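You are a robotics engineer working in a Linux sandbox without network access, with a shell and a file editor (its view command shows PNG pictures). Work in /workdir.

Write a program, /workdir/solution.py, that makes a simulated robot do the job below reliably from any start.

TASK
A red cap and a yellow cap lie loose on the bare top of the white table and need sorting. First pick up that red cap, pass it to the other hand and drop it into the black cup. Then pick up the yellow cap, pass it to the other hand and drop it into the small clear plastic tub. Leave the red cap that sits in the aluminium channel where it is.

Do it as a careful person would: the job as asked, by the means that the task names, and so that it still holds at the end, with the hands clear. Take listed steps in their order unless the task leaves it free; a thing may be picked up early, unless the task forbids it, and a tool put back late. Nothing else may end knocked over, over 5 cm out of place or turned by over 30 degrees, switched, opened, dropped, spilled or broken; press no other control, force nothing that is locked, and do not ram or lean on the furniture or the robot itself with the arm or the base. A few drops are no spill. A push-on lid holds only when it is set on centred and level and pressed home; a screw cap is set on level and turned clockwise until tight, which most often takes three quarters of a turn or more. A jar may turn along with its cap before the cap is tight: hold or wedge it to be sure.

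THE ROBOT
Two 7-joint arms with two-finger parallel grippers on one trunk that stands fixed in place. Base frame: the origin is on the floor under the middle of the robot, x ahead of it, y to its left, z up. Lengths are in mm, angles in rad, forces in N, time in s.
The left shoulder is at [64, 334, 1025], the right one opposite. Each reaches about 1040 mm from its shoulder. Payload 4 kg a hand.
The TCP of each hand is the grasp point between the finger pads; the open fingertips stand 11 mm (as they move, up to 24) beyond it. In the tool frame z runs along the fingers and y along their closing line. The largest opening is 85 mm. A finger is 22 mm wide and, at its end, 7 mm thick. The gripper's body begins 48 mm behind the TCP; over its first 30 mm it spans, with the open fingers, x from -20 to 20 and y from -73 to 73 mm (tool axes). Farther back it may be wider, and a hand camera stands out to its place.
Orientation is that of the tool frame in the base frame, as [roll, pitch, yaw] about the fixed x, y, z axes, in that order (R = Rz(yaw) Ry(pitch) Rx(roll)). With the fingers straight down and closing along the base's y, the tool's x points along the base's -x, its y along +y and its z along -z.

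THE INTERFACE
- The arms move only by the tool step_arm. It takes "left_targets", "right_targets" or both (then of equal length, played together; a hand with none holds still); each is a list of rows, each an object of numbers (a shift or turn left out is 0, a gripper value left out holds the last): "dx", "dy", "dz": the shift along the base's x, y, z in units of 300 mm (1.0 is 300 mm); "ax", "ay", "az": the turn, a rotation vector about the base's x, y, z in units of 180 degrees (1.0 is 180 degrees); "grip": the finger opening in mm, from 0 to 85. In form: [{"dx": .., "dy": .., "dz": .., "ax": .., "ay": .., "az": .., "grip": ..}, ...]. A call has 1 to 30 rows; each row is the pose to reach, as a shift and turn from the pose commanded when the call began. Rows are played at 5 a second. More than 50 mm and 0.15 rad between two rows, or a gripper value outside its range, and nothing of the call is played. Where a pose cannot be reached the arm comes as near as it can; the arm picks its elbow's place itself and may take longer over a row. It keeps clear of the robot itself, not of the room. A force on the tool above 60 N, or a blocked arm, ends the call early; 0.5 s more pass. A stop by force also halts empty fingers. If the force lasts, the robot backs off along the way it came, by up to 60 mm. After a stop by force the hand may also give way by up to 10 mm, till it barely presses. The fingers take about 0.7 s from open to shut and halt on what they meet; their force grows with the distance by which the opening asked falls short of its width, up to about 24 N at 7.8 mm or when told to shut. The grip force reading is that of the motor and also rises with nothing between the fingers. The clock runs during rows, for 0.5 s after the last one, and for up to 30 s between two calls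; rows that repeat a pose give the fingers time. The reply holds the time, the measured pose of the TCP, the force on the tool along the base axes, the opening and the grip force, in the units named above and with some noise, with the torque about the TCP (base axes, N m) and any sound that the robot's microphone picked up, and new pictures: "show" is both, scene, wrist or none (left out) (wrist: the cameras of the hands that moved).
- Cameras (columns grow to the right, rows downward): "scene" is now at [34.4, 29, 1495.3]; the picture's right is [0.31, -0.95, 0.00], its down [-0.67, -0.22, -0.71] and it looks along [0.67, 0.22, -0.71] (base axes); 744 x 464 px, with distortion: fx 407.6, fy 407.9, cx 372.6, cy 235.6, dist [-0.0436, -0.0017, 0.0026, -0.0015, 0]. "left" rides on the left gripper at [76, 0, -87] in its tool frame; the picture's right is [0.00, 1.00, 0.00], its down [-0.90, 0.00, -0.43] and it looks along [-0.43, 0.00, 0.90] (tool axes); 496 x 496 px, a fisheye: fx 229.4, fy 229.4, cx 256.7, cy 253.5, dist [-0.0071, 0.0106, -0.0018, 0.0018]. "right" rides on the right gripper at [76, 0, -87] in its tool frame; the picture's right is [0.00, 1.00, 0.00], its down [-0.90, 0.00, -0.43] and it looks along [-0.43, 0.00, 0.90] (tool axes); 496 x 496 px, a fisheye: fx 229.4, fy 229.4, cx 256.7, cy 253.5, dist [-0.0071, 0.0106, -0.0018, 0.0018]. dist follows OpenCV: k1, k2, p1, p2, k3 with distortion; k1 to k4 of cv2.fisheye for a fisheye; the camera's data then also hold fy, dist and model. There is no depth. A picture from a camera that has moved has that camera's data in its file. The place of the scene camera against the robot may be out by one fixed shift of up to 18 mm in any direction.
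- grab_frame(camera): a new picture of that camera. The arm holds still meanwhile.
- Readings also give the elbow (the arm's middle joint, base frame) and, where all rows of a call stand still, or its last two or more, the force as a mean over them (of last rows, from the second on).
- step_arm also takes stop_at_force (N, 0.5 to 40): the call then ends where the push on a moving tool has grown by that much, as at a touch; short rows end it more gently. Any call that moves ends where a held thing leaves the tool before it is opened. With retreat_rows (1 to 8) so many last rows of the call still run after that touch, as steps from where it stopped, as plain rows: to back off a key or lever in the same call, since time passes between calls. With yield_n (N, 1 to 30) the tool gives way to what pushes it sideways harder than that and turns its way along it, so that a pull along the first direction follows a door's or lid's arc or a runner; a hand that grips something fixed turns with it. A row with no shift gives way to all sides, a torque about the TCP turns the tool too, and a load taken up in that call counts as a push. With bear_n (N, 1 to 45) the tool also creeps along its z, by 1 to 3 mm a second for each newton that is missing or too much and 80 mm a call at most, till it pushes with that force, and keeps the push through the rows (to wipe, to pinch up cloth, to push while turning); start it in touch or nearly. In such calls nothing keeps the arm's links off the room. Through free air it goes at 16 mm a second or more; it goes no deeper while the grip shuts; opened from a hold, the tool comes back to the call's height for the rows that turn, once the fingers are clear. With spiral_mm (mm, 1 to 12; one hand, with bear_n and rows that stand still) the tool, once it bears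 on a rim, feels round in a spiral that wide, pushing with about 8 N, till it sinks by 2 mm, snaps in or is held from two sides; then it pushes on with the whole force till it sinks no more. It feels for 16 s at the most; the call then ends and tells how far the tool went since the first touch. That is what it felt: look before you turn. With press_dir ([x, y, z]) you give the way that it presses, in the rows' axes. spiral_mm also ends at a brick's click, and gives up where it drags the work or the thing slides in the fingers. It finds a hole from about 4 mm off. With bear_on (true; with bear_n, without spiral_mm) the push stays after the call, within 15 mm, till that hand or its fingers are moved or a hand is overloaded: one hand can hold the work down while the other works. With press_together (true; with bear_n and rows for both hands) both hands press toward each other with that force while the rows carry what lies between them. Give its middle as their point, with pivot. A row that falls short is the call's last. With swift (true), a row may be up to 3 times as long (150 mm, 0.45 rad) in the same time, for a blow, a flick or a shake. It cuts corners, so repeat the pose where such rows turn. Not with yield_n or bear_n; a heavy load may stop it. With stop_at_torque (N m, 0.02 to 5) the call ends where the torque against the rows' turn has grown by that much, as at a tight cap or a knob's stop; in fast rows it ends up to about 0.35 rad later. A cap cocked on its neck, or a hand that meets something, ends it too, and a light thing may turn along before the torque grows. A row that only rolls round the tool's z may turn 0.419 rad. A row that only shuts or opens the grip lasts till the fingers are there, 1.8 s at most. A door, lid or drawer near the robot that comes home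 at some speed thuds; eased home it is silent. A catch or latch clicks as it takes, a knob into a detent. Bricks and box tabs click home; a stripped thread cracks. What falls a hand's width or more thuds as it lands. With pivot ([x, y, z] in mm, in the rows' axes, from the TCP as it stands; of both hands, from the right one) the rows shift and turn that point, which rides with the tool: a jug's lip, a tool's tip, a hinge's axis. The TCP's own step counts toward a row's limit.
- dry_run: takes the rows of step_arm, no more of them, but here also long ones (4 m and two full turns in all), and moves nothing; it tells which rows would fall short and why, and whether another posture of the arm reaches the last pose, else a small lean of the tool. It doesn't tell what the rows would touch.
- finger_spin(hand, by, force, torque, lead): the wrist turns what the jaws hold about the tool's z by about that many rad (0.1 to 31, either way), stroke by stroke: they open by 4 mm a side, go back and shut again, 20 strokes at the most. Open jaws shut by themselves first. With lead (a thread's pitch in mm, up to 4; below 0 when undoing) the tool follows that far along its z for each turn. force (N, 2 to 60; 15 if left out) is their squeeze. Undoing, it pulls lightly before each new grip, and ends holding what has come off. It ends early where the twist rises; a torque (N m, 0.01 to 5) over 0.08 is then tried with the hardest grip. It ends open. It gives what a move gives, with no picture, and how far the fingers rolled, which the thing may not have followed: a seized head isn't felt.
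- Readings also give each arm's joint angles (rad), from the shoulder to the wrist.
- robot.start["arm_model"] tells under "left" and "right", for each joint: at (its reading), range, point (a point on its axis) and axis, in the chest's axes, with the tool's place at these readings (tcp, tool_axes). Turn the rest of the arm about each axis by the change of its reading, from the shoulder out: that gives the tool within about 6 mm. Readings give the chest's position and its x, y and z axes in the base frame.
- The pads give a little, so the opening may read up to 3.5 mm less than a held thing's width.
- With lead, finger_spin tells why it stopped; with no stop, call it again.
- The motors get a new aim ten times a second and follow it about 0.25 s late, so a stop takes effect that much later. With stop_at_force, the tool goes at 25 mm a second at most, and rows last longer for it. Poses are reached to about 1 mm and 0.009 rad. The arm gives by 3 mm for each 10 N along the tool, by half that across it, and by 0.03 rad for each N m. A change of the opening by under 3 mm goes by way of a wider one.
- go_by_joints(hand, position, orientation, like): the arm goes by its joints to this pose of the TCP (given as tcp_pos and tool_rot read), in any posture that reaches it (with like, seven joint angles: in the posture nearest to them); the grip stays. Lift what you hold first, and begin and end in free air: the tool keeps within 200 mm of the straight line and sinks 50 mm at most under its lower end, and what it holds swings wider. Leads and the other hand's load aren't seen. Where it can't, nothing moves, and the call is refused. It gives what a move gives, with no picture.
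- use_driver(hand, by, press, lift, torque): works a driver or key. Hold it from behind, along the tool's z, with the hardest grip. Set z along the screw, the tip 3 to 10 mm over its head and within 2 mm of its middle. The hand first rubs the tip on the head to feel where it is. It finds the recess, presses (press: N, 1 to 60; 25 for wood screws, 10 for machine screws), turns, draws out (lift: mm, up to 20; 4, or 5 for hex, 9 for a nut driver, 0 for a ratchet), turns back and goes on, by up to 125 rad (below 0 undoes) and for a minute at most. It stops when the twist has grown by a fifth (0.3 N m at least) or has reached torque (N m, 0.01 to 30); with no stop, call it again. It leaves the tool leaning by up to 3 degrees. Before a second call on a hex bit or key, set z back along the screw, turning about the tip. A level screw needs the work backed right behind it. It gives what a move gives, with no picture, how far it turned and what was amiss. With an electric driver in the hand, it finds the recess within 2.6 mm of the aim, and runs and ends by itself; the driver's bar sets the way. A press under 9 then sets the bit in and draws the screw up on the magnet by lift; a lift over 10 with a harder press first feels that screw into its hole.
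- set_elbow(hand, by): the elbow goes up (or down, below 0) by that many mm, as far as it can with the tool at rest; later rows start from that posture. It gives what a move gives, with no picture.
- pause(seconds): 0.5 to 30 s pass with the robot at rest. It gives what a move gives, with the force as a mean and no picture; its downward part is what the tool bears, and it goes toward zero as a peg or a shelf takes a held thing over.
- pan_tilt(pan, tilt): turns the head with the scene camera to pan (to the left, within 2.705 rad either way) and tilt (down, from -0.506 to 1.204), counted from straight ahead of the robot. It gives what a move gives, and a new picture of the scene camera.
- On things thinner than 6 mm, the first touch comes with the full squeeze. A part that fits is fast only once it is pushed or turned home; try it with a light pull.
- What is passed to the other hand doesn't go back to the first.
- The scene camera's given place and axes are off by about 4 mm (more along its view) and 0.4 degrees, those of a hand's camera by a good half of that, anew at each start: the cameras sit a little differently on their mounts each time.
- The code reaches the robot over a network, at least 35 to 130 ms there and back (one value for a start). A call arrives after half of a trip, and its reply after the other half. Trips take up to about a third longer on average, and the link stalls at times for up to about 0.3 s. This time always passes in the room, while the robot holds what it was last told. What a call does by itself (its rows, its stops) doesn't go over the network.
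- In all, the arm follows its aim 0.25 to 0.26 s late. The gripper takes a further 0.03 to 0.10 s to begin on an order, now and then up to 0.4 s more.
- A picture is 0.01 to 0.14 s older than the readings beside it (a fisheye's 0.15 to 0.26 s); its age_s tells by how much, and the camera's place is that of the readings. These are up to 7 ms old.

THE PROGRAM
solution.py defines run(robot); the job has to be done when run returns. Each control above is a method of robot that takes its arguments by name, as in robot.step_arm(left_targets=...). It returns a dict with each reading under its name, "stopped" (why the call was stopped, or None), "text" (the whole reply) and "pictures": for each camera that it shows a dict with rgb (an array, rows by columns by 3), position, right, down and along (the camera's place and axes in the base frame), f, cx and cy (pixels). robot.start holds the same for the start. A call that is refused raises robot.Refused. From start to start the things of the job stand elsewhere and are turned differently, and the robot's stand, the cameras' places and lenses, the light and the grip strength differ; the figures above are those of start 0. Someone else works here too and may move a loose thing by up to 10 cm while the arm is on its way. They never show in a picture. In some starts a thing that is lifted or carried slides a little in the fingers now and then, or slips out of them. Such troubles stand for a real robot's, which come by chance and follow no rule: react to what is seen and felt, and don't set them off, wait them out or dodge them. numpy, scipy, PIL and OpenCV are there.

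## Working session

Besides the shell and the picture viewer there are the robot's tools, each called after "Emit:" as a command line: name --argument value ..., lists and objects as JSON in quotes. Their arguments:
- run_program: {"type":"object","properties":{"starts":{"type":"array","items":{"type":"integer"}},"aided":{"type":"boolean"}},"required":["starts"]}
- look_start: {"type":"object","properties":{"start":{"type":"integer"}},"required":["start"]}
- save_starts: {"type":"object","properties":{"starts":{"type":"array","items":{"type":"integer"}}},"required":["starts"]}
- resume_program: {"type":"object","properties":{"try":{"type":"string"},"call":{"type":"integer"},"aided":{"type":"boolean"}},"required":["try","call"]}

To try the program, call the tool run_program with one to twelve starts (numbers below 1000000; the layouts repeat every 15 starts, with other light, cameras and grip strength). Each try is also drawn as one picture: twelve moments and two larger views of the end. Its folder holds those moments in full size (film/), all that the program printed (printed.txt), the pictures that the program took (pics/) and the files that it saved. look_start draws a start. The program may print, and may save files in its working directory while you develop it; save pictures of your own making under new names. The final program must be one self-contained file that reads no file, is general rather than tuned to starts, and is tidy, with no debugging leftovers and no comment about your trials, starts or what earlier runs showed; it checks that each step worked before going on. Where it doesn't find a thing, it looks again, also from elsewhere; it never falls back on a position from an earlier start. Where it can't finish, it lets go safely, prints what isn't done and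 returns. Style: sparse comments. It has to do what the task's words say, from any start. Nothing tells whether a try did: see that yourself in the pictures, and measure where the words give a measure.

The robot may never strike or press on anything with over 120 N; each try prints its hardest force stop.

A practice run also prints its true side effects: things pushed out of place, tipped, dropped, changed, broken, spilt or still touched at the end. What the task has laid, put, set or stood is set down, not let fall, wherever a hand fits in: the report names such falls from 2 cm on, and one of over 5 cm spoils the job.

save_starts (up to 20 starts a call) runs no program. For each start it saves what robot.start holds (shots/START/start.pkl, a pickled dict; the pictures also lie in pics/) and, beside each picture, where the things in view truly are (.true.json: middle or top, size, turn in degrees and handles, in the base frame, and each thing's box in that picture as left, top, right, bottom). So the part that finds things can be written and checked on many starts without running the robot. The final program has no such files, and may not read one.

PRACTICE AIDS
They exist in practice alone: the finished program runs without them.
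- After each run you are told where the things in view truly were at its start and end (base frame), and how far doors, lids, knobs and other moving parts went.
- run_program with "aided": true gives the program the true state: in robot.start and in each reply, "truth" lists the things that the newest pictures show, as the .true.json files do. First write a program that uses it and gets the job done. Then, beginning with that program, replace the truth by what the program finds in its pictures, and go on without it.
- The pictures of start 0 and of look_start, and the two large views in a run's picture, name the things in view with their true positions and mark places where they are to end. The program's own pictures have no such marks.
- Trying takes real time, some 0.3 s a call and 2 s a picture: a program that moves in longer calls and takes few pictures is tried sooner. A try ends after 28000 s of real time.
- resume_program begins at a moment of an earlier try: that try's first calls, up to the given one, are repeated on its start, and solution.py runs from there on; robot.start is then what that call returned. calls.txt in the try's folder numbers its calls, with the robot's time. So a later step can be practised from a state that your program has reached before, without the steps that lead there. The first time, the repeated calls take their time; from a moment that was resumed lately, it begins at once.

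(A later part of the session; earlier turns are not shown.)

View /tmp/b.png

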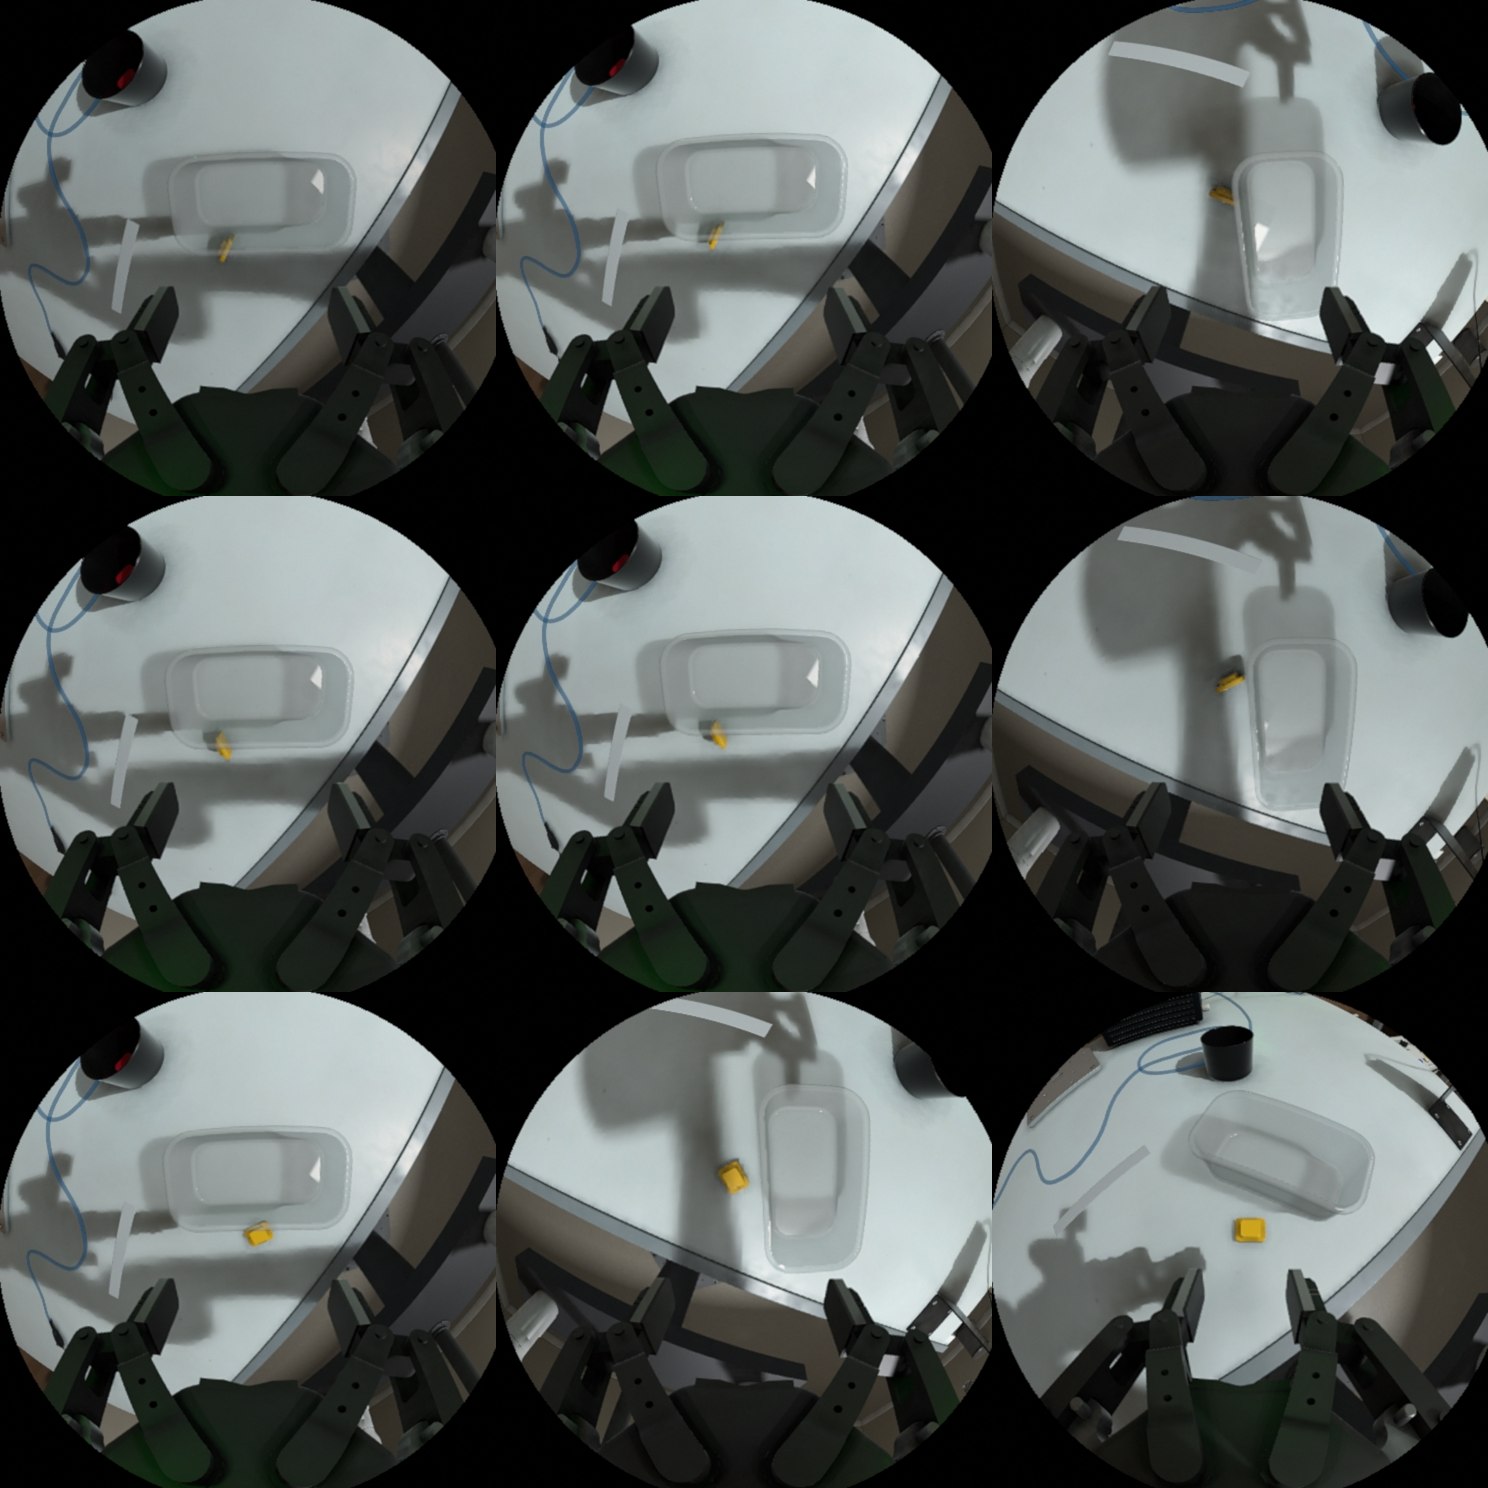

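```bash
cd /workdir && md5sum solution.py runs/024_start*/solution.py runs/025_start*/solution.py runs/026_start*/solution.py | cut -d' ' -f1 | sort | uniq -c; cat runs/02[456]_start*/printed.txt | sort | uniq -c
```

```text
     37 c19d4514c11c7ed818c536bc91c81cdb
      1 Not done: the yellow cap has not been passed over and dropped into the clear tub.
     11 Setback with the red cap: the cap slipped out of the fingers.
     10 Setback with the yellow cap: the cap slipped out of the fingers.
      2 Setback with the yellow cap: the fingers did not close on the cap's edges.
      1 Stopping: the yellow cap is not to be found on the table.
```

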